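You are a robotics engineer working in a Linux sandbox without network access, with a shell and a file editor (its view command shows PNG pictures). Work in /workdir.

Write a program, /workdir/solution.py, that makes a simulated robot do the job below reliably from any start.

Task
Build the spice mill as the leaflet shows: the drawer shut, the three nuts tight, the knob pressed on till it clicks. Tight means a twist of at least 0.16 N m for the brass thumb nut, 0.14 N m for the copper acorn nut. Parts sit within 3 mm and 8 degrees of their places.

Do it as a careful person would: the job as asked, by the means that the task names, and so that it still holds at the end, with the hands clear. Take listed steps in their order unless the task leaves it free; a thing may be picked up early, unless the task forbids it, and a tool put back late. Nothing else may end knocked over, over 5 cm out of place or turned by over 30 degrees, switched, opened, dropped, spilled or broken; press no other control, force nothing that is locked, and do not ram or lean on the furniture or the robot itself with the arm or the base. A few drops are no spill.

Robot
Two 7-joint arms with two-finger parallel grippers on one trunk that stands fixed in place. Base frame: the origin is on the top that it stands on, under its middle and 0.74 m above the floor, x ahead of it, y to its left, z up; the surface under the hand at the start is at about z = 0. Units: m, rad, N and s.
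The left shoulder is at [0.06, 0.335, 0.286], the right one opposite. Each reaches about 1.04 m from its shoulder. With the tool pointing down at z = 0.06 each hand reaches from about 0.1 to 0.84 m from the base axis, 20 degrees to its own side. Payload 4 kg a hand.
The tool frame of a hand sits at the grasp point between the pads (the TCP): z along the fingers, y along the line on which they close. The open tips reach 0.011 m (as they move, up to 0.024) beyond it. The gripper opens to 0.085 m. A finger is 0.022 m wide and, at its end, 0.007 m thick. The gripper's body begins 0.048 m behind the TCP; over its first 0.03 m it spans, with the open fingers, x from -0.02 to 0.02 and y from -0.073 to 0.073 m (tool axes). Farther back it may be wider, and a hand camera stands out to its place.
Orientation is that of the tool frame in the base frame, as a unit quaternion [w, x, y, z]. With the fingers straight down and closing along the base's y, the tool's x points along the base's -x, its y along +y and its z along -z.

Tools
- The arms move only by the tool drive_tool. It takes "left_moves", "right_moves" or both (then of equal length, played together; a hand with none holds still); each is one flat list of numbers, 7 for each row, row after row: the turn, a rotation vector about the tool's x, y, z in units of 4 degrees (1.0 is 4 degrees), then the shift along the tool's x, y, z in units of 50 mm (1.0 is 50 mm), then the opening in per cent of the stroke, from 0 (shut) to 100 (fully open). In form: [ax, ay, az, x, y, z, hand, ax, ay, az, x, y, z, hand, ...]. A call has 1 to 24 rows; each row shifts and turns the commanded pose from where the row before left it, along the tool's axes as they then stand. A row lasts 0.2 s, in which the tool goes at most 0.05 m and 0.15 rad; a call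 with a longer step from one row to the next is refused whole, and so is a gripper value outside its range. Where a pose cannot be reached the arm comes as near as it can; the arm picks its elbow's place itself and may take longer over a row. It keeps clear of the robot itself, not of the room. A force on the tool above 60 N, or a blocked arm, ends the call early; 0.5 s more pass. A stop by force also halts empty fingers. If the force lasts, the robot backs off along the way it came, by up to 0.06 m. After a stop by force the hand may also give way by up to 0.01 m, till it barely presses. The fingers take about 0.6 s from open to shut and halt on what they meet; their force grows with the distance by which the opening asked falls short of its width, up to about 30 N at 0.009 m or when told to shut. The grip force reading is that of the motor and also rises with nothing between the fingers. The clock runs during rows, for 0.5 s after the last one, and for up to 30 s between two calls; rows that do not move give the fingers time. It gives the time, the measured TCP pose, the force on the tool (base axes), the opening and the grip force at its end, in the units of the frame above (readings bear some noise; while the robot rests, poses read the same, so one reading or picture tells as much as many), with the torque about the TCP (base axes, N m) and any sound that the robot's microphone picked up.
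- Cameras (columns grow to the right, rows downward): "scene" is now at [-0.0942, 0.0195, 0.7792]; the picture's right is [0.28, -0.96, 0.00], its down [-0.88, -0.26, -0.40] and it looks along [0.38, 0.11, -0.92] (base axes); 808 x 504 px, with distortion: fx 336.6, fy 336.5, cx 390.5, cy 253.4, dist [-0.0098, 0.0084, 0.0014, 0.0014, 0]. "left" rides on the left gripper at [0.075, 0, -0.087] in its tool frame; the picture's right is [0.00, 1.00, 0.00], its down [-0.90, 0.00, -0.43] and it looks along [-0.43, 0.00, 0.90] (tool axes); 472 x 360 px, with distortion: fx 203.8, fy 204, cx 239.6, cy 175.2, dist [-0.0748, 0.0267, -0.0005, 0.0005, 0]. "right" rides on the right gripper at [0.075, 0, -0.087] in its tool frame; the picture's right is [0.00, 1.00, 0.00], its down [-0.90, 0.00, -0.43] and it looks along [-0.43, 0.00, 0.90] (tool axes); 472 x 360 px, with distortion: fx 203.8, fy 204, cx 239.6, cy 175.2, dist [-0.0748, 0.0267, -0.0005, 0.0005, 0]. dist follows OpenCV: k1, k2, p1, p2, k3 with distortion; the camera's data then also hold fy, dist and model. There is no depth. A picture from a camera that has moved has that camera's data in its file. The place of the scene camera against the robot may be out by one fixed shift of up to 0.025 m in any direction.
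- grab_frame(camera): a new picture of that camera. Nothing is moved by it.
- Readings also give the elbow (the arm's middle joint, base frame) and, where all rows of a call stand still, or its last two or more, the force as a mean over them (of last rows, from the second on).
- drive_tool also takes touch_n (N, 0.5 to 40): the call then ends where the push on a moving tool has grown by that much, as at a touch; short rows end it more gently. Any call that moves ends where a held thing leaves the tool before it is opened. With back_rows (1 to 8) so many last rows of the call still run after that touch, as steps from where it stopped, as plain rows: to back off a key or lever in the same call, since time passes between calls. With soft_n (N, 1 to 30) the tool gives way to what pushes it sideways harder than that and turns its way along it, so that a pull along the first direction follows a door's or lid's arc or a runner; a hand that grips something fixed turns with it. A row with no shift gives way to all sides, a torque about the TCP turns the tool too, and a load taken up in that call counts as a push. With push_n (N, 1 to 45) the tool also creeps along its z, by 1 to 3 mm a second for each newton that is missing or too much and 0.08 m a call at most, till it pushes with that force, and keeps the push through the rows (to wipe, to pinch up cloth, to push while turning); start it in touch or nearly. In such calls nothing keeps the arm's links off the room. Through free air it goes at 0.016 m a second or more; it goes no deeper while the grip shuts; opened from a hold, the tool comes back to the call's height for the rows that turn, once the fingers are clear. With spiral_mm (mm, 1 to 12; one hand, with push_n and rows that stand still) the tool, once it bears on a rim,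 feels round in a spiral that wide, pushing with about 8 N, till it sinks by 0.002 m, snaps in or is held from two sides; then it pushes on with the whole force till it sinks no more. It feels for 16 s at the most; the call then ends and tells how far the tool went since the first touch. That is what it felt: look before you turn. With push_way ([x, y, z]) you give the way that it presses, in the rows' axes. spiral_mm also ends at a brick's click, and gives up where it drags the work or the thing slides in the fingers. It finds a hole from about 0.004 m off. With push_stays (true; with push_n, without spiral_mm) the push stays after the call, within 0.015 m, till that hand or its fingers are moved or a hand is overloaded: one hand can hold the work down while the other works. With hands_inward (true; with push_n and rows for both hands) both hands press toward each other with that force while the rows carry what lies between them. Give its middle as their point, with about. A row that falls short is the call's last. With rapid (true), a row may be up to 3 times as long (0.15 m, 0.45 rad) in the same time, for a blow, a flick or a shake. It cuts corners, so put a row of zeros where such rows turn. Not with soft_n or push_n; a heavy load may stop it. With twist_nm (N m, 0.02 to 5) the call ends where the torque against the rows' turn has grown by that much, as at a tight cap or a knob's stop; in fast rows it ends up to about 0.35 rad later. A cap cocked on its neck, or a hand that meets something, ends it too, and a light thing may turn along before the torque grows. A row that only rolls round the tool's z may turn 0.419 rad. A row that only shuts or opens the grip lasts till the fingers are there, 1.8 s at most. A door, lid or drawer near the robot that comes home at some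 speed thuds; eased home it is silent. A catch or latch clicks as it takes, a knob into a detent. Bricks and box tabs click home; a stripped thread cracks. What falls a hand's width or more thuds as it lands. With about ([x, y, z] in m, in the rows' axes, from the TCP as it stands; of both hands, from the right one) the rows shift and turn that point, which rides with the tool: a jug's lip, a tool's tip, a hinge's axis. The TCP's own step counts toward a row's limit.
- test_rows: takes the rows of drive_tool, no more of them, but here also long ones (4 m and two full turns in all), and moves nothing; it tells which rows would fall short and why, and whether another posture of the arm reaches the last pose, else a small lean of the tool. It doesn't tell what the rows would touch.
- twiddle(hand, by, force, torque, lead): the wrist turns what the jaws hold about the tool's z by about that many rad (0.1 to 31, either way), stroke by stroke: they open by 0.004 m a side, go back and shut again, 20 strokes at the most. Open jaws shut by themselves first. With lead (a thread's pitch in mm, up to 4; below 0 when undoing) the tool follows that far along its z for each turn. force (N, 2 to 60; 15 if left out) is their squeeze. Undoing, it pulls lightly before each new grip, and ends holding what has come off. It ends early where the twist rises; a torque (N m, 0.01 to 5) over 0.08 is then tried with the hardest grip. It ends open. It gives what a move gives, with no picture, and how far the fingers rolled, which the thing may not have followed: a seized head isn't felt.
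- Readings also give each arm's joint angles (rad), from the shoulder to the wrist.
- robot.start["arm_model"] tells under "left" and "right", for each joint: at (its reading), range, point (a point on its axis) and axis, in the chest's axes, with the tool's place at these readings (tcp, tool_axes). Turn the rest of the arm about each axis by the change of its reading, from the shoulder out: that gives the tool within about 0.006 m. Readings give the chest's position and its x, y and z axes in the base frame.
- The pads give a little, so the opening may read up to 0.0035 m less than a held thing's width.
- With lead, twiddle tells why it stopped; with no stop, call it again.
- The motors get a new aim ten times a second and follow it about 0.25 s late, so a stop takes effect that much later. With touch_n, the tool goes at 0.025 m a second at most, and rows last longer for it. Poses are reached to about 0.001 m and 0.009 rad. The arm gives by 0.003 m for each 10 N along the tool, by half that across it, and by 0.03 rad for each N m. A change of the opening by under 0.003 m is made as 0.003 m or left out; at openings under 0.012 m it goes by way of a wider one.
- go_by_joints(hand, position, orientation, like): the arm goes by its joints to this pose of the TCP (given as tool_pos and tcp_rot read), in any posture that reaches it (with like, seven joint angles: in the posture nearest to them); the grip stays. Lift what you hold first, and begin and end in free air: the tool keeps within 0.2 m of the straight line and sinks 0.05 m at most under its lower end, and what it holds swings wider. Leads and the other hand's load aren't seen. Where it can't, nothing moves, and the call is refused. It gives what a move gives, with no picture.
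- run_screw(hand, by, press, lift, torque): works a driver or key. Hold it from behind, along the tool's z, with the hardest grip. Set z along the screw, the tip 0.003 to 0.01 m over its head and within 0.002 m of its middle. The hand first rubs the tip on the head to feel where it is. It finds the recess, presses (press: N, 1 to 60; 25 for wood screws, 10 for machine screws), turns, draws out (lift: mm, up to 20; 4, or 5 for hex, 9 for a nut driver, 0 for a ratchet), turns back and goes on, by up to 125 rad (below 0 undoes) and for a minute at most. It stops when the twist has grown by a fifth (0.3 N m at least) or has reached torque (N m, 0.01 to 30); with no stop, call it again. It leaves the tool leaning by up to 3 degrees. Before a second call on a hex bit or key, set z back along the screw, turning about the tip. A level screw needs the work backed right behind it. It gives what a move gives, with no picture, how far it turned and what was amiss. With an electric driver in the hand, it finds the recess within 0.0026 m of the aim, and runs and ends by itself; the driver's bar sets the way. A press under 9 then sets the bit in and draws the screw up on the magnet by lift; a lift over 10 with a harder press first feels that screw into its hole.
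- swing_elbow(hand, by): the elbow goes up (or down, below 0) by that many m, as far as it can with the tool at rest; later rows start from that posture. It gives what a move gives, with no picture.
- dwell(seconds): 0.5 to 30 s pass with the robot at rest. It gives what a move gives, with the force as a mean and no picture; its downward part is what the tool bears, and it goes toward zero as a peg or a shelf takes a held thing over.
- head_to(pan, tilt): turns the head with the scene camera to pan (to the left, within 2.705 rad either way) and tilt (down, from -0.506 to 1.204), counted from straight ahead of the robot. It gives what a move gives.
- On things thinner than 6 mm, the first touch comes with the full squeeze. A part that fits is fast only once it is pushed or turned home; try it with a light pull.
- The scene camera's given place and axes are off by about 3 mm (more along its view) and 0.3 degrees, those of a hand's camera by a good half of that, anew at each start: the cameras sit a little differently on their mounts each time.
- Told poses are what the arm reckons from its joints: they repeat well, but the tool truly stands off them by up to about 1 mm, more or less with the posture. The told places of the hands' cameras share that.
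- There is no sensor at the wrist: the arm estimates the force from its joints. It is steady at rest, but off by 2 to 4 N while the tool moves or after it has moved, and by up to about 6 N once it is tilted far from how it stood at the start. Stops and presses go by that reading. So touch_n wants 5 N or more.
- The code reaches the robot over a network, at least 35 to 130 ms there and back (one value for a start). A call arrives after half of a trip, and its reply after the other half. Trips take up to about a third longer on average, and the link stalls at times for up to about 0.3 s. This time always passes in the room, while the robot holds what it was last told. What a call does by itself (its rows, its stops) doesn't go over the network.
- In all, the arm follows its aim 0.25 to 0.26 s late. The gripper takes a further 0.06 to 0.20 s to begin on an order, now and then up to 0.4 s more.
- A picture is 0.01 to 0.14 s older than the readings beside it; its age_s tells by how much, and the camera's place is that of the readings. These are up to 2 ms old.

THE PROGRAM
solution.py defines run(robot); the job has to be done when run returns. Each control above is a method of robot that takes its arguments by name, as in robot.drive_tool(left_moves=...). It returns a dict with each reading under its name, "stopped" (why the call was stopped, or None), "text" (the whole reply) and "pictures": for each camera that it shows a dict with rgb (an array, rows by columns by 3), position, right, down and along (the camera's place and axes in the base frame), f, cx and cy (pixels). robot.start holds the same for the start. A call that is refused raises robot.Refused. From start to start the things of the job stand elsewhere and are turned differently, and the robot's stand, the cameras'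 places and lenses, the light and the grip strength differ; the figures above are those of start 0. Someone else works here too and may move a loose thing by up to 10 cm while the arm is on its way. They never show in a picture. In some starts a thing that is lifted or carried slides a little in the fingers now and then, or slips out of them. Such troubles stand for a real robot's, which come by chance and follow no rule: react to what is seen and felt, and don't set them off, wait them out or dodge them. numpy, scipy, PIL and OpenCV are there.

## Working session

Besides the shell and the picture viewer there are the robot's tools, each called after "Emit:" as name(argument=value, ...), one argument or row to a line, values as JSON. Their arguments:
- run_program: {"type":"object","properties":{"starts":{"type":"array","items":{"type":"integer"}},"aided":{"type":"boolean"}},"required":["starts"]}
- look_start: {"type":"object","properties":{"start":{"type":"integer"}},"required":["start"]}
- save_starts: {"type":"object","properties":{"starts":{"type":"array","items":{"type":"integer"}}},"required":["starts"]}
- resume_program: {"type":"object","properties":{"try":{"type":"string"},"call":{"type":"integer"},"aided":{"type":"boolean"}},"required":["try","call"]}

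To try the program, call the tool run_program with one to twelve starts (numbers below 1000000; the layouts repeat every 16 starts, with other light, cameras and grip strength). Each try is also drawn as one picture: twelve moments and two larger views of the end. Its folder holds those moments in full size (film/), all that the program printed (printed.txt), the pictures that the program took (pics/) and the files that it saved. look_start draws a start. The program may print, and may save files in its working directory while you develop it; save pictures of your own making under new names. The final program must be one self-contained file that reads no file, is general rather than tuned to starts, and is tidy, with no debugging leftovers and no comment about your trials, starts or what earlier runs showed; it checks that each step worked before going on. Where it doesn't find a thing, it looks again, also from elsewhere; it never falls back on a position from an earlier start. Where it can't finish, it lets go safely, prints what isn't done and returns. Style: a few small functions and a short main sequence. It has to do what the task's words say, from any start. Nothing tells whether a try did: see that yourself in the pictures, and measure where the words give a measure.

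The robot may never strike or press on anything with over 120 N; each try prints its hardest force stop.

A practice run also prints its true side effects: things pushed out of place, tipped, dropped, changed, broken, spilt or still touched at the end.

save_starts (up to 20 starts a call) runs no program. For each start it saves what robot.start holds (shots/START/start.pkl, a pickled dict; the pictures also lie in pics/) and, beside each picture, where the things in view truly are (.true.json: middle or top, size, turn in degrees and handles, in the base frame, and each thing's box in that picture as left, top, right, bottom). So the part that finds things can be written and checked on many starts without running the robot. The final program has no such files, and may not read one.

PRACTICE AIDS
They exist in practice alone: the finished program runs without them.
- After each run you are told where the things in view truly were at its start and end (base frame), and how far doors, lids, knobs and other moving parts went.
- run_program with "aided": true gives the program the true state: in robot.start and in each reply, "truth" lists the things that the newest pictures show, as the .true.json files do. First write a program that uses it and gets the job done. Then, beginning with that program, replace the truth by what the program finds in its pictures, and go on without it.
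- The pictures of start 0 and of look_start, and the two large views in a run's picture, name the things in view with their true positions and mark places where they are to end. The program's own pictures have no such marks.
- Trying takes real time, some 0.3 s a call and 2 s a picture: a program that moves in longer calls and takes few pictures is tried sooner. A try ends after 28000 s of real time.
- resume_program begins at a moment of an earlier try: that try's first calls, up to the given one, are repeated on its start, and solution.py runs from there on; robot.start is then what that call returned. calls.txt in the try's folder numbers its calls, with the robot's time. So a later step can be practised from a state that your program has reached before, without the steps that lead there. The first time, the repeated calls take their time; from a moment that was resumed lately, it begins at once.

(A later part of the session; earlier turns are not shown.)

Emit:
run_program(
  starts=[0,1,2,3,4,5,8,9,10,11,13,15],
  aided=true,
)

```text
start 0: the program ran to its end; ended at 468 s after 233 calls; force stops 0; side effects: ml drawer is still touched; picture: runs/025_start0/film.png
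truly, at the start (base frame, m): wooden mill box middle [0.382, 0.169, 0.064], turned 175.0 degrees; small wooden drawer middle [0.221, 0.357, 0.02], turned 176.0 degrees; steel burr spindle middle [0.068, -0.123, 0.01], turned 100.0 degrees; iron burr ring middle [0.35, 0.447, 0.011], turned -83.0 degrees; brass hopper middle [0.245, 0.482, 0.019], turned 17.0 degrees; brass bridge bar middle [0.295, 0.012, 0.022], turned -101.0 degrees; copper pillar middle [0.183, 0.258, 0.02], turned -112.0 degrees; copper pillar middle [0.402, 0.309, 0.02], turned -139.0 degrees; steel crank middle [0.218, -0.18, 0.012], turned -147.0 degrees; brass thumb nut middle [0.072, 0.231, 0.008], turned 101.0 degrees; brass thumb nut middle [0.21, -0.035, 0.008], turned -53.0 degrees; copper acorn nut middle [0.265, 0.182, 0.012], turned 17.0 degrees; black crank knob middle [0.179, 0.202, 0.016], turned -153.0 degrees; wooden parts board middle [0.34, -0.01, 0.011], turned -101.0 degrees; leaflet middle [0.607, 0.212, 0.133], turned -89.0 degrees
truly, at the end (base frame, m): wooden mill box middle [0.482, -0.081, 0.064], turned 75.0 degrees; small wooden drawer middle [0.571, 0.031, 0.328], turned 102.0 degrees; steel burr spindle middle [0.068, -0.123, 0.01], turned 100.0 degrees; iron burr ring middle [0.35, 0.447, 0.011], turned -83.0 degrees; brass hopper middle [0.245, 0.482, 0.019], turned 17.0 degrees; brass bridge bar middle [0.295, 0.012, 0.022], turned -101.0 degrees; copper pillar middle [0.183, 0.258, 0.02], turned -112.0 degrees; copper pillar middle [0.402, 0.309, 0.02], turned -139.0 degrees; steel crank middle [0.218, -0.18, 0.012], turned -147.0 degrees; brass thumb nut middle [0.072, 0.231, 0.008], turned 101.0 degrees; brass thumb nut middle [0.21, -0.035, 0.008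], turned -53.0 degrees; copper acorn nut middle [0.265, 0.182, 0.012], turned 17.0 degrees; black crank knob middle [0.179, 0.202, 0.016], turned -153.0 degrees; leaflet middle [0.607, 0.212, 0.133], turned -89.0 degrees; wooden parts board middle [0.34, -0.01, 0.011], turned -101.0 degrees
[160] drawer in: the fingers did not close on the drawer
[227] drawer in: the right arm was held up on its way: None
[230] drawer in: the right arm was held up on its way: None
[230] Not done: drawer in, drawer shut, spindle in, burr ring in, hopper on, first pillar on, second pillar on, bridge on, first thumb nut tight, second thumb nut tig
[233] CRASH le(f'the {self.side} arm was held up on its way: {self.reading["stopped"]}')
<run_path>.Trouble: the right arm was held up on its way: None

start 1: the program ran to its end; ended at 372 s after 228 calls; force stops 0; side effects: none; picture: runs/025_start1/film.png
truly, at the start (base frame, m): wooden mill box middle [0.439, -0.025, 0.064], turned 11.0 degrees; small wooden drawer middle [0.188, -0.008, 0.02], turned -169.0 degrees; steel burr spindle middle [0.251, -0.255, 0.018], turned -72.0 degrees; iron burr ring middle [0.204, 0.158, 0.011], turned -70.0 degrees; brass hopper middle [0.493, 0.146, 0.019], turned 122.0 degrees; brass bridge bar middle [0.405, -0.278, 0.022], turned -87.0 degrees; copper pillar middle [0.296, 0.017, 0.02], turned 94.0 degrees; copper pillar middle [0.336, -0.064, 0.02], turned -116.0 degrees; steel crank middle [0.523, -0.188, 0.012], turned 109.0 degrees; brass thumb nut middle [0.322, 0.118, 0.008], turned 54.0 degrees; brass thumb nut middle [0.234, -0.232, 0.008], turned 16.0 degrees; black crank knob middle [0.327, -0.158, 0.016], turned 106.0 degrees; wooden parts board middle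 [0.454, -0.289, 0.011], turned -87.0 degrees; leaflet middle [0.664, -0.086, 0.133], turned -88.0 degrees
truly, at the end (base frame, m): wooden mill box middle [0.5, -0.123, 0.064], turned 30.0 degrees; small wooden drawer middle [0.449, -0.022, 0.022], turned -151.0 degrees; steel burr spindle middle [0.251, -0.255, 0.018], turned -72.0 degrees; iron burr ring middle [0.204, 0.158, 0.011], turned -70.0 degrees; brass hopper middle [0.493, 0.146, 0.019], turned 122.0 degrees; brass bridge bar middle [0.405, -0.28, 0.022], turned -88.0 degrees; copper pillar middle [0.296, 0.017, 0.02], turned 94.0 degrees; copper pillar middle [0.336, -0.064, 0.02], turned -116.0 degrees; steel crank middle [0.536, -0.217, 0.012], turned 102.0 degrees; brass thumb nut middle [0.322, 0.118, 0.008], turned 54.0 degrees; brass thumb nut middle [0.234, -0.232, 0.008], turned 16.0 degrees; black crank knob middle [0.327, -0.158, 0.016], turned 106.0 degrees
[100] drawer in: the mill is no longer where it was
[167] drawer in: the mill is no longer where it was
[220] drawer in: the fingers did not close on the drawer
[220] Not done: drawer in, drawer shut, spindle in, burr ring in, hopper on, first pillar on, second pillar on, bridge on, first thumb nut tight, second thumb nut tig

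start 2: the program ran to its end; ended at 1012 s after 597 calls; force stops 0; side effects: none; picture: runs/025_start2/film.png
truly, at the start (base frame, m): wooden mill box middle [0.446, 0.103, 0.064], turned -94.0 degrees; small wooden drawer middle [0.386, 0.381, 0.02], turned 112.0 degrees; steel burr spindle middle [0.169, 0.135, 0.01], turned 23.0 degrees; iron burr ring middle [0.199, 0.265, 0.011], turned -99.0 degrees; brass hopper middle [0.22, 0.441, 0.019], turned -170.0 degrees; brass bridge bar middle [0.319, -0.087, 0.022], turned -95.0 degrees; copper pillar middle [0.232, 0.194, 0.02], turned 163.0 degrees; copper pillar middle [0.192, 0.136, 0.02], turned 149.0 degrees; steel crank middle [0.351, -0.24, 0.012], turned 55.0 degrees; brass thumb nut middle [0.274, -0.005, 0.008], turned -79.0 degrees; brass thumb nut middle [0.146, -0.164, 0.008], turned -64.0 degrees; copper acorn nut middle [0.188, -0.057, 0.012], turned -136.0 degrees; black crank knob middle [0.231, -0.233, 0.016], turned -148.0 degrees; wooden parts board middle [0.366, -0.104, 0.011], turned -95.0 degrees; leaflet middle [0.627, 0.101, 0.133], turned -95.0 degrees
truly, at the end (base frame, m): wooden mill box middle [0.44, 0.058, 0.064], turned -105.0 degrees; small wooden drawer middle [0.423, 0.063, 0.028], turned -105.0 degrees; steel burr spindle middle [0.441, 0.058, 0.102], turned -110.0 degrees; iron burr ring middle [0.44, 0.058, 0.071], turned -135.0 degrees; brass hopper middle [0.44, 0.058, 0.094], turned 109.0 degrees; brass bridge bar middle [0.44, 0.058, 0.117], turned -105.0 degrees; copper pillar middle [0.454, 0.107, 0.092], turned -14.0 degrees; copper pillar middle [0.428, 0.011, 0.092], turned 151.0 degrees; steel crank middle [0.351, -0.24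, 0.012], turned 55.0 degrees; brass thumb nut middle [0.193, -0.085, 0.01], turned -165.0 degrees; brass thumb nut middle [0.4, -0.046, 0.018], turned 167.0 degrees; copper acorn nut middle [0.188, -0.057, 0.012], turned -136.0 degrees; black crank knob middle [0.231, -0.233, 0.016], turned -148.0 degrees
[207] burr ring in: the ring slipped out of the fingers
[294] hopper on: the hopper slipped out of the fingers
[463] first thumb nut tight: the thumb nut slipped out of the fingers
[544] first thumb nut tight: the thumb nut did not come tight
[588] first thumb nut tight: the left arm was held up on its way: None
[588] Not done: first thumb nut tight, second thumb nut tight, crank on, acorn nut tight, crank turned along the box, knob pressed on, drawer still shut

start 3: the program ran to its end; ended at 603 s after 356 calls; force stops 0; side effects: none; picture: runs/025_start3/film.png
truly, at the start (base frame, m): wooden mill box middle [0.433, 0.034, 0.064], turned -177.0 degrees; small wooden drawer middle [0.261, 0.149, 0.02], turned -154.0 degrees; steel burr spindle middle [0.198, -0.02, 0.01], turned 43.0 degrees; iron burr ring middle [0.226, 0.022, 0.011], turned 74.0 degrees; brass hopper middle [0.24, 0.328, 0.019], turned -145.0 degrees; brass bridge bar middle [0.4, -0.144, 0.022], turned -82.0 degrees; copper pillar middle [0.368, 0.323, 0.02], turned 118.0 degrees; copper pillar middle [0.452, 0.279, 0.02], turned -104.0 degrees; steel crank middle [0.414, 0.13, 0.012], turned -168.0 degrees; brass thumb nut middle [0.267, -0.33, 0.008], turned -175.0 degrees; brass thumb nut middle [0.216, -0.231, 0.008], turned -13.0 degrees; copper acorn nut middle [0.463, -0.366, 0.012], turned -33.0 degrees; black crank knob middle [0.117, -0.25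, 0.016], turned 83.0 degrees; wooden parts board middle [0.449, -0.149, 0.011], turned -82.0 degrees; leaflet middle [0.623, 0.029, 0.133], turned -79.0 degrees
truly, at the end (base frame, m): wooden mill box middle [0.39, -0.137, 0.064], turned 32.0 degrees; small wooden drawer middle [0.333, -0.044, 0.023], turned -148.0 degrees; steel burr spindle middle [0.142, -0.11, 0.01], turned 54.0 degrees; iron burr ring middle [0.369, 0.186, 0.011], turned 60.0 degrees; brass hopper middle [0.24, 0.328, 0.019], turned -145.0 degrees; brass bridge bar middle [0.113, 0.062, 0.004], turned -80.0 degrees; copper pillar middle [0.368, 0.323, 0.02], turned 118.0 degrees; copper pillar middle [0.452, 0.279, 0.02], turned -104.0 degrees; steel crank middle [0.414, 0.13, 0.012], turned -168.0 degrees; brass thumb nut middle [0.267, -0.33, 0.008], turned -175.0 degrees; brass thumb nut middle [0.216, -0.231, 0.008], turned -13.0 degrees; copper acorn nut middle [0.463, -0.366, 0.012], turned -33.0 degrees; black crank knob middle [0.117, -0.25, 0.016], turned 83.0 degrees
[207] drawer in: the mill is no longer where it was
[270] drawer in: the drawer did not go in
[348] drawer in: the mill is no longer where it was
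[348] Not done: drawer in, drawer shut, spindle in, burr ring in, hopper on, first pillar on, second pillar on, bridge on, first thumb nut tight, second thumb nut tig

start 4: the program ran to its end; ended at 1909 s after 1034 calls; force stops 0; side effects: none; picture: runs/025_start4/film.png
truly, at the start (base frame, m): wooden mill box middle [0.213, -0.017, 0.064], turned -168.0 degrees; small wooden drawer middle [0.371, 0.27, 0.02], turned -76.0 degrees; steel burr spindle middle [0.297, 0.019, 0.047], turned -127.0 degrees; iron burr ring middle [0.167, 0.311, 0.011], turned 100.0 degrees; brass hopper middle [0.394, 0.437, 0.019], turned -4.0 degrees; brass bridge bar middle [0.36, -0.202, 0.022], turned -92.0 degrees; copper pillar middle [0.474, 0.183, 0.02], turned -101.0 degrees; copper pillar middle [0.247, 0.117, 0.02], turned 68.0 degrees; steel crank middle [0.489, -0.01, 0.012], turned 41.0 degrees; brass thumb nut middle [0.263, -0.289, 0.008], turned 109.0 degrees; brass thumb nut middle [0.348, 0.139, 0.008], turned -51.0 degrees; copper acorn nut middle [0.384, 0.024, 0.012], turned -102.0 degrees; black crank knob middle [0.189, -0.21, 0.016], turned -10.0 degrees; wooden parts board middle [0.408, -0.216, 0.011], turned -92.0 degrees; leaflet middle [0.662, 0.064, 0.133], turned -97.0 degrees
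truly, at the end (base frame, m): wooden mill box middle [0.318, -0.043, 0.064], turned 176.0 degrees; small wooden drawer middle [0.32, -0.025, 0.028], turned 176.0 degrees; steel burr spindle middle [0.318, -0.044, 0.102], turned -2.0 degrees; iron burr ring middle [0.319, -0.045, 0.071], turned 90.0 degrees; brass hopper middle [0.319, -0.045, 0.094], turned -77.0 degrees; brass bridge bar middle [0.318, -0.044, 0.117], turned -4.0 degrees; copper pillar middle [0.269, -0.04, 0.092], turned -78.0 degrees; steel crank middle [0.489, -0.01, 0.012], turned 41.0 degrees; brass thumb nut middle [0.268, -0.04, 0.128], turned -178.0 degrees; brass thumb nut middle [0.304, 0.152, 0.01], turned -88.0 degrees; copper acorn nut middle [0.23, 0.197, 0.012], turned -105.0 degrees; black crank knob middle [0.189, -0.21, 0.016], turned -10.0 degrees
[100] box stood ready: the acorn nut slipped out of the fingers
[231] box stood ready: the box slipped out of the fingers
[358] drawer in: the fingers did not close on the drawer
[417] drawer in: the fingers did not close on the drawer
[527] drawer shut: the drawer does not shut
[800] first thumb nut tight: the thumb nut slipped out of the fingers
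[904] second thumb nut tight: the fingers did not close on the thumb nut
[967] second thumb nut tight: the fingers did not close on the thumb nut
[1026] second thumb nut tight: the fingers did not close on the thumb nut
[1026] Not done: second thumb nut tight, crank on, acorn nut tight, crank turned along the box, knob pressed on, drawer still shut

start 5: the program ran to its end; ended at 1953 s after 891 calls; force stops 0; side effects: none; picture: runs/025_start5/film.png
truly, at the start (base frame, m): wooden mill box middle [0.413, 0.093, 0.064], turned -151.0 degrees; small wooden drawer middle [0.454, 0.39, 0.02], turned -103.0 degrees; steel burr spindle middle [0.459, -0.185, 0.01], turned -94.0 degrees; iron burr ring middle [0.524, 0.296, 0.011], turned 171.0 degrees; brass hopper middle [0.304, 0.268, 0.019], turned 123.0 degrees; brass bridge bar middle [0.35, -0.093, 0.022], turned -100.0 degrees; copper pillar middle [0.303, 0.153, 0.02], turned -127.0 degrees; copper pillar middle [0.202, 0.162, 0.02], turned -102.0 degrees; steel crank middle [0.264, -0.113, 0.012], turned 13.0 degrees; brass thumb nut middle [0.288, 0.083, 0.008], turned -122.0 degrees; brass thumb nut middle [0.17, 0.104, 0.008], turned -87.0 degrees; copper acorn nut middle [0.248, -0.267, 0.012], turned 148.0 degrees; black crank knob middle [0.573, -0.171, 0.016], turned -55.0 degrees; wooden parts board middle [0.395, -0.114, 0.011], turned -100.0 degrees; leaflet middle [0.654, 0.139, 0.133], turned -100.0 degrees
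truly, at the end (base frame, m): wooden mill box middle [0.421, 0.062, 0.064], turned 166.0 degrees; small wooden drawer middle [0.425, 0.08, 0.028], turned 166.0 degrees; steel burr spindle middle [0.42, 0.061, 0.103], turned 175.0 degrees; iron burr ring middle [0.421, 0.061, 0.071], turned 156.0 degrees; brass hopper middle [0.42, 0.061, 0.094], turned 74.0 degrees; brass bridge bar middle [0.42, 0.061, 0.117], turned -15.0 degrees; copper pillar middle [0.469, 0.049, 0.092], turned 151.0 degrees; copper pillar middle [0.372, 0.073, 0.092], turned -14.0 degrees; steel crank middle [0.383, 0.061, 0.153], turned -180.0 degrees; brass thumb nut middle [0.372, 0.073, 0.128], turned -66.0 degrees; brass thumb nut middle [0.469, 0.049, 0.128], turned -58.0 degrees; copper acorn nut middle [0.419, 0.061, 0.164], turned -154.0 degrees; black crank knob middle [0.347, 0.06, 0.166], turned 133.0 degrees
[105] drawer in: the fingers did not close on the drawer
[275] burr ring in: the ring slipped out of the fingers
[341] burr ring in: the ring slipped out of the fingers
[792] knob pressed on: the knob is not on its seat

start 8: the program ran to its end; ended at 391 s after 209 calls; force stops 0; side effects: none; picture: runs/025_start8/film.png
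truly, at the start (base frame, m): wooden mill box middle [0.193, 0.281, 0.064], turned -172.0 degrees; small wooden drawer middle [0.253, 0.461, 0.02], turned 135.0 degrees; steel burr spindle middle [0.218, 0.141, 0.01], turned 34.0 degrees; iron burr ring middle [0.403, 0.481, 0.011], turned -63.0 degrees; brass hopper middle [0.212, 0.668, 0.019], turned -60.0 degrees; brass bridge bar middle [0.337, 0.041, 0.022], turned -84.0 degrees; copper pillar middle [0.359, 0.566, 0.02], turned -166.0 degrees; copper pillar middle [0.422, 0.235, 0.02], turned -144.0 degrees; steel crank middle [0.247, 0.165, 0.012], turned 142.0 degrees; brass thumb nut middle [0.34, 0.268, 0.008], turned 174.0 degrees; brass thumb nut middle [0.388, 0.306, 0.008], turned 133.0 degrees; copper acorn nut middle [0.187, 0.012, 0.012], turned -75.0 degrees; black crank knob middle [0.083, 0.181, 0.016], turned -41.0 degrees; wooden parts board middle [0.386, 0.034, 0.011], turned -84.0 degrees; leaflet middle [0.589, 0.33, 0.133], turned -82.0 degrees
truly, at the end (base frame, m): wooden mill box middle [0.522, -0.1, 0.064], turned 135.0 degrees; small wooden drawer middle [0.261, 0.464, 0.02], turned 135.0 degrees; steel burr spindle middle [0.218, 0.141, 0.01], turned 34.0 degrees; iron burr ring middle [0.403, 0.481, 0.011], turned -63.0 degrees; brass hopper middle [0.212, 0.668, 0.019], turned -60.0 degrees; brass bridge bar middle [0.337, 0.041, 0.022], turned -84.0 degrees; copper pillar middle [0.359, 0.566, 0.02], turned -166.0 degrees; copper pillar middle [0.422, 0.235, 0.02], turned -144.0 degrees; steel crank middle [0.247, 0.165, 0.012], turned 142.0 degrees; brass thumb nut middle [0.34, 0.268, 0.008], turned 174.0 degrees; brass thumb nut middle [0.388, 0.306, 0.008], turned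 133.0 degrees; copper acorn nut middle [0.187, 0.012, 0.012], turned -75.0 degrees; black crank knob middle [0.083, 0.181, 0.016], turned -41.0 degrees
[96] drawer in: the fingers did not close on the drawer
[147] drawer in: the fingers did not close on the drawer
[202] drawer in: the fingers did not close on the drawer
[202] Not done: drawer in, drawer shut, spindle in, burr ring in, hopper on, first pillar on, second pillar on, bridge on, first thumb nut tight, second thumb nut tig

start 9: the program ran to its end; ended at 1467 s after 694 calls; force stops 0; side effects: none; picture: runs/025_start9/film.png
truly, at the start (base frame, m): wooden mill box middle [0.391, -0.123, 0.064], turned 33.0 degrees; small wooden drawer middle [0.163, -0.07, 0.02], turned 30.0 degrees; steel burr spindle middle [0.538, -0.366, 0.014], turned -23.0 degrees; iron burr ring middle [0.17, 0.079, 0.011], turned 129.0 degrees; brass hopper middle [0.401, 0.188, 0.019], turned -80.0 degrees; brass bridge bar middle [0.416, -0.288, 0.022], turned -75.0 degrees; copper pillar middle [0.216, 0.296, 0.02], turned 161.0 degrees; copper pillar middle [0.523, -0.148, 0.02], turned 104.0 degrees; steel crank middle [0.446, -0.497, 0.012], turned 34.0 degrees; brass thumb nut middle [0.398, 0.031, 0.008], turned 68.0 degrees; brass thumb nut middle [0.253, -0.039, 0.008], turned 74.0 degrees; copper acorn nut middle [0.304, -0.249, 0.012], turned -165.0 degrees; black crank knob middle [0.635, -0.357, 0.016], turned 89.0 degrees; wooden parts board middle [0.466, -0.288, 0.011], turned -75.0 degrees; leaflet middle [0.663, -0.013, 0.133], turned -76.0 degrees
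truly, at the end (base frame, m): wooden mill box middle [0.399, -0.103, 0.064], turned -95.0 degrees; small wooden drawer middle [0.38, -0.101, 0.028], turned -95.0 degrees; steel burr spindle middle [0.4, -0.102, 0.102], turned -111.0 degrees; iron burr ring middle [0.4, -0.103, 0.071], turned 130.0 degrees; brass hopper middle [0.401, -0.103, 0.094], turned -115.0 degrees; brass bridge bar middle [0.4, -0.102, 0.117], turned 85.0 degrees; copper pillar middle [0.404, -0.053, 0.092], turned 161.0 degrees; copper pillar middle [0.396, -0.152, 0.092], turned 162.0 degrees; steel crank middle [0.413, -0.067, 0.151], turned 69.0 degrees; brass thumb nut middle [0.404, -0.053, 0.128], turned 43.0 degrees; brass thumb nut middle [0.396, -0.153, 0.128], turned 53.0 degrees; copper acorn nut middle [0.494, -0.06, 0.009], turned 97.0 degrees; black crank knob middle [0.635, -0.357, 0.016], turned 89.0 degrees
[161] spindle in: the spindle did not go on
[225] spindle in: the spindle slipped out of the fingers
[611] acorn nut tight: the acorn nut slipped out of the fingers
[648] acorn nut tight: the acorn nut cannot be gripped where it lies
[686] acorn nut tight: the acorn nut cannot be gripped where it lies
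[686] Not done: acorn nut tight, crank turned along the box, knob pressed on, drawer still shut

start 10: the program ran to its end; ended at 560 s after 304 calls; force stops 0; side effects: none; picture: runs/025_start10/film.png
truly, at the start (base frame, m): wooden mill box middle [0.328, -0.093, 0.064], turned -175.0 degrees; small wooden drawer middle [0.146, -0.105, 0.02], turned -94.0 degrees; steel burr spindle middle [0.505, -0.503, 0.01], turned -141.0 degrees; iron burr ring middle [0.369, 0.202, 0.011], turned -170.0 degrees; brass hopper middle [0.383, 0.062, 0.019], turned -126.0 degrees; brass bridge bar middle [0.386, -0.338, 0.022], turned -82.0 degrees; copper pillar middle [0.464, -0.055, 0.02], turned -176.0 degrees; copper pillar middle [0.202, 0.095, 0.02], turned -53.0 degrees; steel crank middle [0.487, -0.119, 0.012], turned 160.0 degrees; brass thumb nut middle [0.287, -0.208, 0.008], turned -37.0 degrees; copper acorn nut middle [0.474, -0.203, 0.012], turned 60.0 degrees; black crank knob middle [0.222, -0.295, 0.016], turned 36.0 degrees; wooden parts board middle [0.436, -0.343, 0.011], turned -81.0 degrees; leaflet middle [0.65, -0.042, 0.133], turned -88.0 degrees
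truly, at the end (base frame, m): wooden mill box middle [0.394, 0.148, 0.064], turned 165.0 degrees; small wooden drawer middle [0.369, 0.043, 0.023], turned -14.0 degrees; steel burr spindle middle [0.505, -0.503, 0.01], turned -141.0 degrees; iron burr ring middle [0.375, 0.232, 0.011], turned -165.0 degrees; brass hopper middle [0.435, 0.225, 0.019], turned -135.0 degrees; brass bridge bar middle [0.386, -0.338, 0.022], turned -82.0 degrees; copper pillar middle [0.464, -0.055, 0.02], turned -176.0 degrees; copper pillar middle [0.202, 0.095, 0.02], turned -53.0 degrees; steel crank middle [0.487, -0.119, 0.012], turned 160.0 degrees; brass thumb nut middle [0.287, -0.208, 0.008], turned -37.0 degrees; brass thumb nut middle [0.218, -0.5, 0.008], turned 165.0 degrees; copper acorn nut middle [0.474, -0.203, 0.012], turned 60.0 degrees; black crank knob middle [0.222, -0.295, 0.016], turned 36.0 degrees
[137] drawer in: the mill is no longer where it was
[217] drawer in: the mill is no longer where it was
[296] drawer in: the mill is no longer where it was
[296] Not done: drawer in, drawer shut, spindle in, burr ring in, hopper on, first pillar on, second pillar on, bridge on, first thumb nut tight, second thumb nut tig

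start 11: the program ran to its end; ended at 365 s after 204 calls; force stops 0; side effects: none; picture: runs/025_start11/film.png
truly, at the start (base frame, m): wooden mill box middle [0.487, -0.007, 0.064], turned 171.0 degrees; small wooden drawer middle [0.269, -0.108, 0.02], turned 162.0 degrees; steel burr spindle middle [0.653, -0.07, 0.01], turned 94.0 degrees; iron burr ring middle [0.157, 0.086, 0.011], turned -26.0 degrees; brass hopper middle [0.39, 0.222, 0.019], turned 1.0 degrees; brass bridge bar middle [0.63, 0.188, 0.022], turned -11.0 degrees; copper pillar middle [0.411, 0.139, 0.02], turned 99.0 degrees; copper pillar middle [0.25, 0.16, 0.02], turned 76.0 degrees; steel crank middle [0.342, 0.117, 0.012], turned 152.0 degrees; brass thumb nut middle [0.911, 0.041, 0.008], turned 92.0 degrees; brass thumb nut middle [0.759, -0.097, 0.008], turned 60.0 degrees; copper acorn nut middle [0.659, 0.09, 0.012], turned 104.0 degrees; black crank knob middle [0.678, -0.005, 0.016], turned -163.0 degrees; leaflet middle [0.38, 0.4, 0.133], turned 10.0 degrees; wooden parts board middle [0.651, 0.233, 0.011], turned -11.0 degrees
truly, at the end (base frame, m): wooden mill box middle [0.51, 0.097, 0.064], turned 168.0 degrees; small wooden drawer middle [0.487, -0.014, 0.02], turned -10.0 degrees; steel burr spindle middle [0.653, -0.07, 0.01], turned 94.0 degrees; iron burr ring middle [0.157, 0.086, 0.011], turned -26.0 degrees; brass hopper middle [0.39, 0.222, 0.019], turned 1.0 degrees; brass bridge bar middle [0.63, 0.188, 0.022], turned -11.0 degrees; copper pillar middle [0.411, 0.139, 0.02], turned 99.0 degrees; copper pillar middle [0.25, 0.16, 0.02], turned 76.0 degrees; steel crank middle [0.342, 0.117, 0.012], turned 152.0 degrees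; brass thumb nut middle [0.911, 0.041, 0.008], turned 92.0 degrees; brass thumb nut middle [0.759, -0.097, 0.008], turned 60.0 degrees; copper acorn nut middle [0.659, 0.09, 0.012], turned 104.0 degrees; black crank knob middle [0.678, -0.005, 0.016], turned -163.0 degrees
[66] drawer in: the fingers did not close on the drawer
[133] drawer in: the mill is no longer where it was
[196] drawer in: the mill is no longer where it was
[196] Not done: drawer in, drawer shut, spindle in, burr ring in, hopper on, first pillar on, second pillar on, bridge on, first thumb nut tight, second thumb nut tig

start 13: the program ran to its end; ended at 645 s after 343 calls; force stops 0; side effects: none; picture: runs/025_start13/film.png
truly, at the start (base frame, m): wooden mill box middle [0.447, 0.107, 0.064], turned -90.0 degrees; small wooden drawer middle [0.289, 0.063, 0.02], turned -124.0 degrees; steel burr spindle middle [0.299, -0.251, 0.013], turned 138.0 degrees; iron burr ring middle [0.326, 0.212, 0.011], turned 83.0 degrees; brass hopper middle [0.446, 0.251, 0.019], turned 24.0 degrees; brass bridge bar middle [0.343, -0.166, 0.022], turned -86.0 degrees; copper pillar middle [0.321, -0.026, 0.02], turned -156.0 degrees; copper pillar middle [0.167, 0.102, 0.02], turned 84.0 degrees; steel crank middle [0.563, -0.242, 0.012], turned 13.0 degrees; brass thumb nut middle [0.499, -0.185, 0.008], turned -96.0 degrees; brass thumb nut middle [0.127, 0.036, 0.008], turned -5.0 degrees; copper acorn nut middle [0.181, -0.148, 0.012], turned -49.0 degrees; black crank knob middle [0.2, -0.207, 0.016], turned 120.0 degrees; leaflet middle [0.632, 0.013, 0.133], turned -87.0 degrees; wooden parts board middle [0.392, -0.176, 0.011], turned -87.0 degrees
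truly, at the end (base frame, m): wooden mill box middle [0.456, -0.045, 0.064], turned 17.0 degrees; small wooden drawer middle [0.424, 0.062, 0.022], turned -164.0 degrees; steel burr spindle middle [0.293, -0.266, 0.013], turned 132.0 degrees; iron burr ring middle [0.326, 0.212, 0.011], turned 83.0 degrees; brass hopper middle [0.446, 0.251, 0.019], turned 24.0 degrees; brass bridge bar middle [0.346, -0.186, 0.022], turned -93.0 degrees; copper pillar middle [0.321, -0.026, 0.02], turned -156.0 degrees; copper pillar middle [0.167, 0.102, 0.02], turned 84.0 degrees; steel crank middle [0.563, -0.242, 0.012], turned 13.0 degrees; brass thumb nut middle [0.499, -0.185, 0.008], turned -96.0 degrees; brass thumb nut middle [0.127, 0.036, 0.008], turned -5.0 degrees; copper acorn nut middle [0.181, -0.148, 0.012], turned -49.0 degrees; black crank knob middle [0.2, -0.207, 0.016], turned 120.0 degrees
[137] drawer in: the fingers did not close on the drawer
[284] drawer in: the mill is no longer where it was
[335] drawer in: the fingers did not close on the drawer
[335] Not done: drawer in, drawer shut, spindle in, burr ring in, hopper on, first pillar on, second pillar on, bridge on, first thumb nut tight, second thumb nut tig

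start 15: the program ran to its end; ended at 1935 s after 902 calls; force stops 0; side effects: none; picture: runs/025_start15/film.png
truly, at the start (base frame, m): wooden mill box middle [0.618, -0.014, 0.064], turned -174.0 degrees; small wooden drawer middle [0.725, 0.139, 0.02], turned -87.0 degrees; steel burr spindle middle [0.197, -0.087, 0.01], turned 47.0 degrees; iron burr ring middle [0.691, 0.271, 0.011], turned 65.0 degrees; brass hopper middle [0.836, 0.198, 0.019], turned -69.0 degrees; brass bridge bar middle [0.315, -0.003, 0.022], turned -168.0 degrees; copper pillar middle [0.719, -0.001, 0.02], turned 89.0 degrees; copper pillar middle [0.514, -0.103, 0.02], turned -135.0 degrees; steel crank middle [0.415, 0.098, 0.012], turned 99.0 degrees; brass thumb nut middle [0.466, -0.084, 0.008], turned -41.0 degrees; brass thumb nut middle [0.619, 0.111, 0.008], turned 106.0 degrees; copper acorn nut middle [0.474, 0.045, 0.012], turned -144.0 degrees; black crank knob middle [0.329, -0.227, 0.016], turned -102.0 degrees; leaflet middle [0.596, -0.28, 0.133], turned -173.0 degrees; wooden parts board middle [0.313, -0.052, 0.011], turned -168.0 degrees
truly, at the end (base frame, m): wooden mill box middle [0.344, 0.122, 0.064], turned 177.0 degrees; small wooden drawer middle [0.345, 0.142, 0.028], turned 178.0 degrees; steel burr spindle middle [0.344, 0.122, 0.102], turned -160.0 degrees; iron burr ring middle [0.344, 0.121, 0.071], turned -63.0 degrees; brass hopper middle [0.345, 0.122, 0.094], turned -92.0 degrees; brass bridge bar middle [0.344, 0.121, 0.117], turned -2.0 degrees; copper pillar middle [0.294, 0.123, 0.092], turned -126.0 degrees; steel crank middle [0.537, 0.211, 0.012], turned -173.0 degrees; brass thumb nut middle [0.394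, 0.119, 0.129], turned 98.0 degrees; brass thumb nut middle [0.294, 0.124, 0.128], turned 75.0 degrees; copper acorn nut middle [0.474, 0.045, 0.012], turned -144.0 degrees; black crank knob middle [0.329, -0.227, 0.016], turned -102.0 degrees
[134] box stood ready: the crank slipped out of the fingers
[432] burr ring in: the ring is no longer where it was
[702] second thumb nut tight: the thumb nut did not come tight
[798] second thumb nut tight: no loose thumb nut is to be seen
[894] second thumb nut tight: no loose thumb nut is to be seen
[894] Not done: second thumb nut tight, crank on, acorn nut tight, crank turned along the box, knob pressed on, drawer still shut
```

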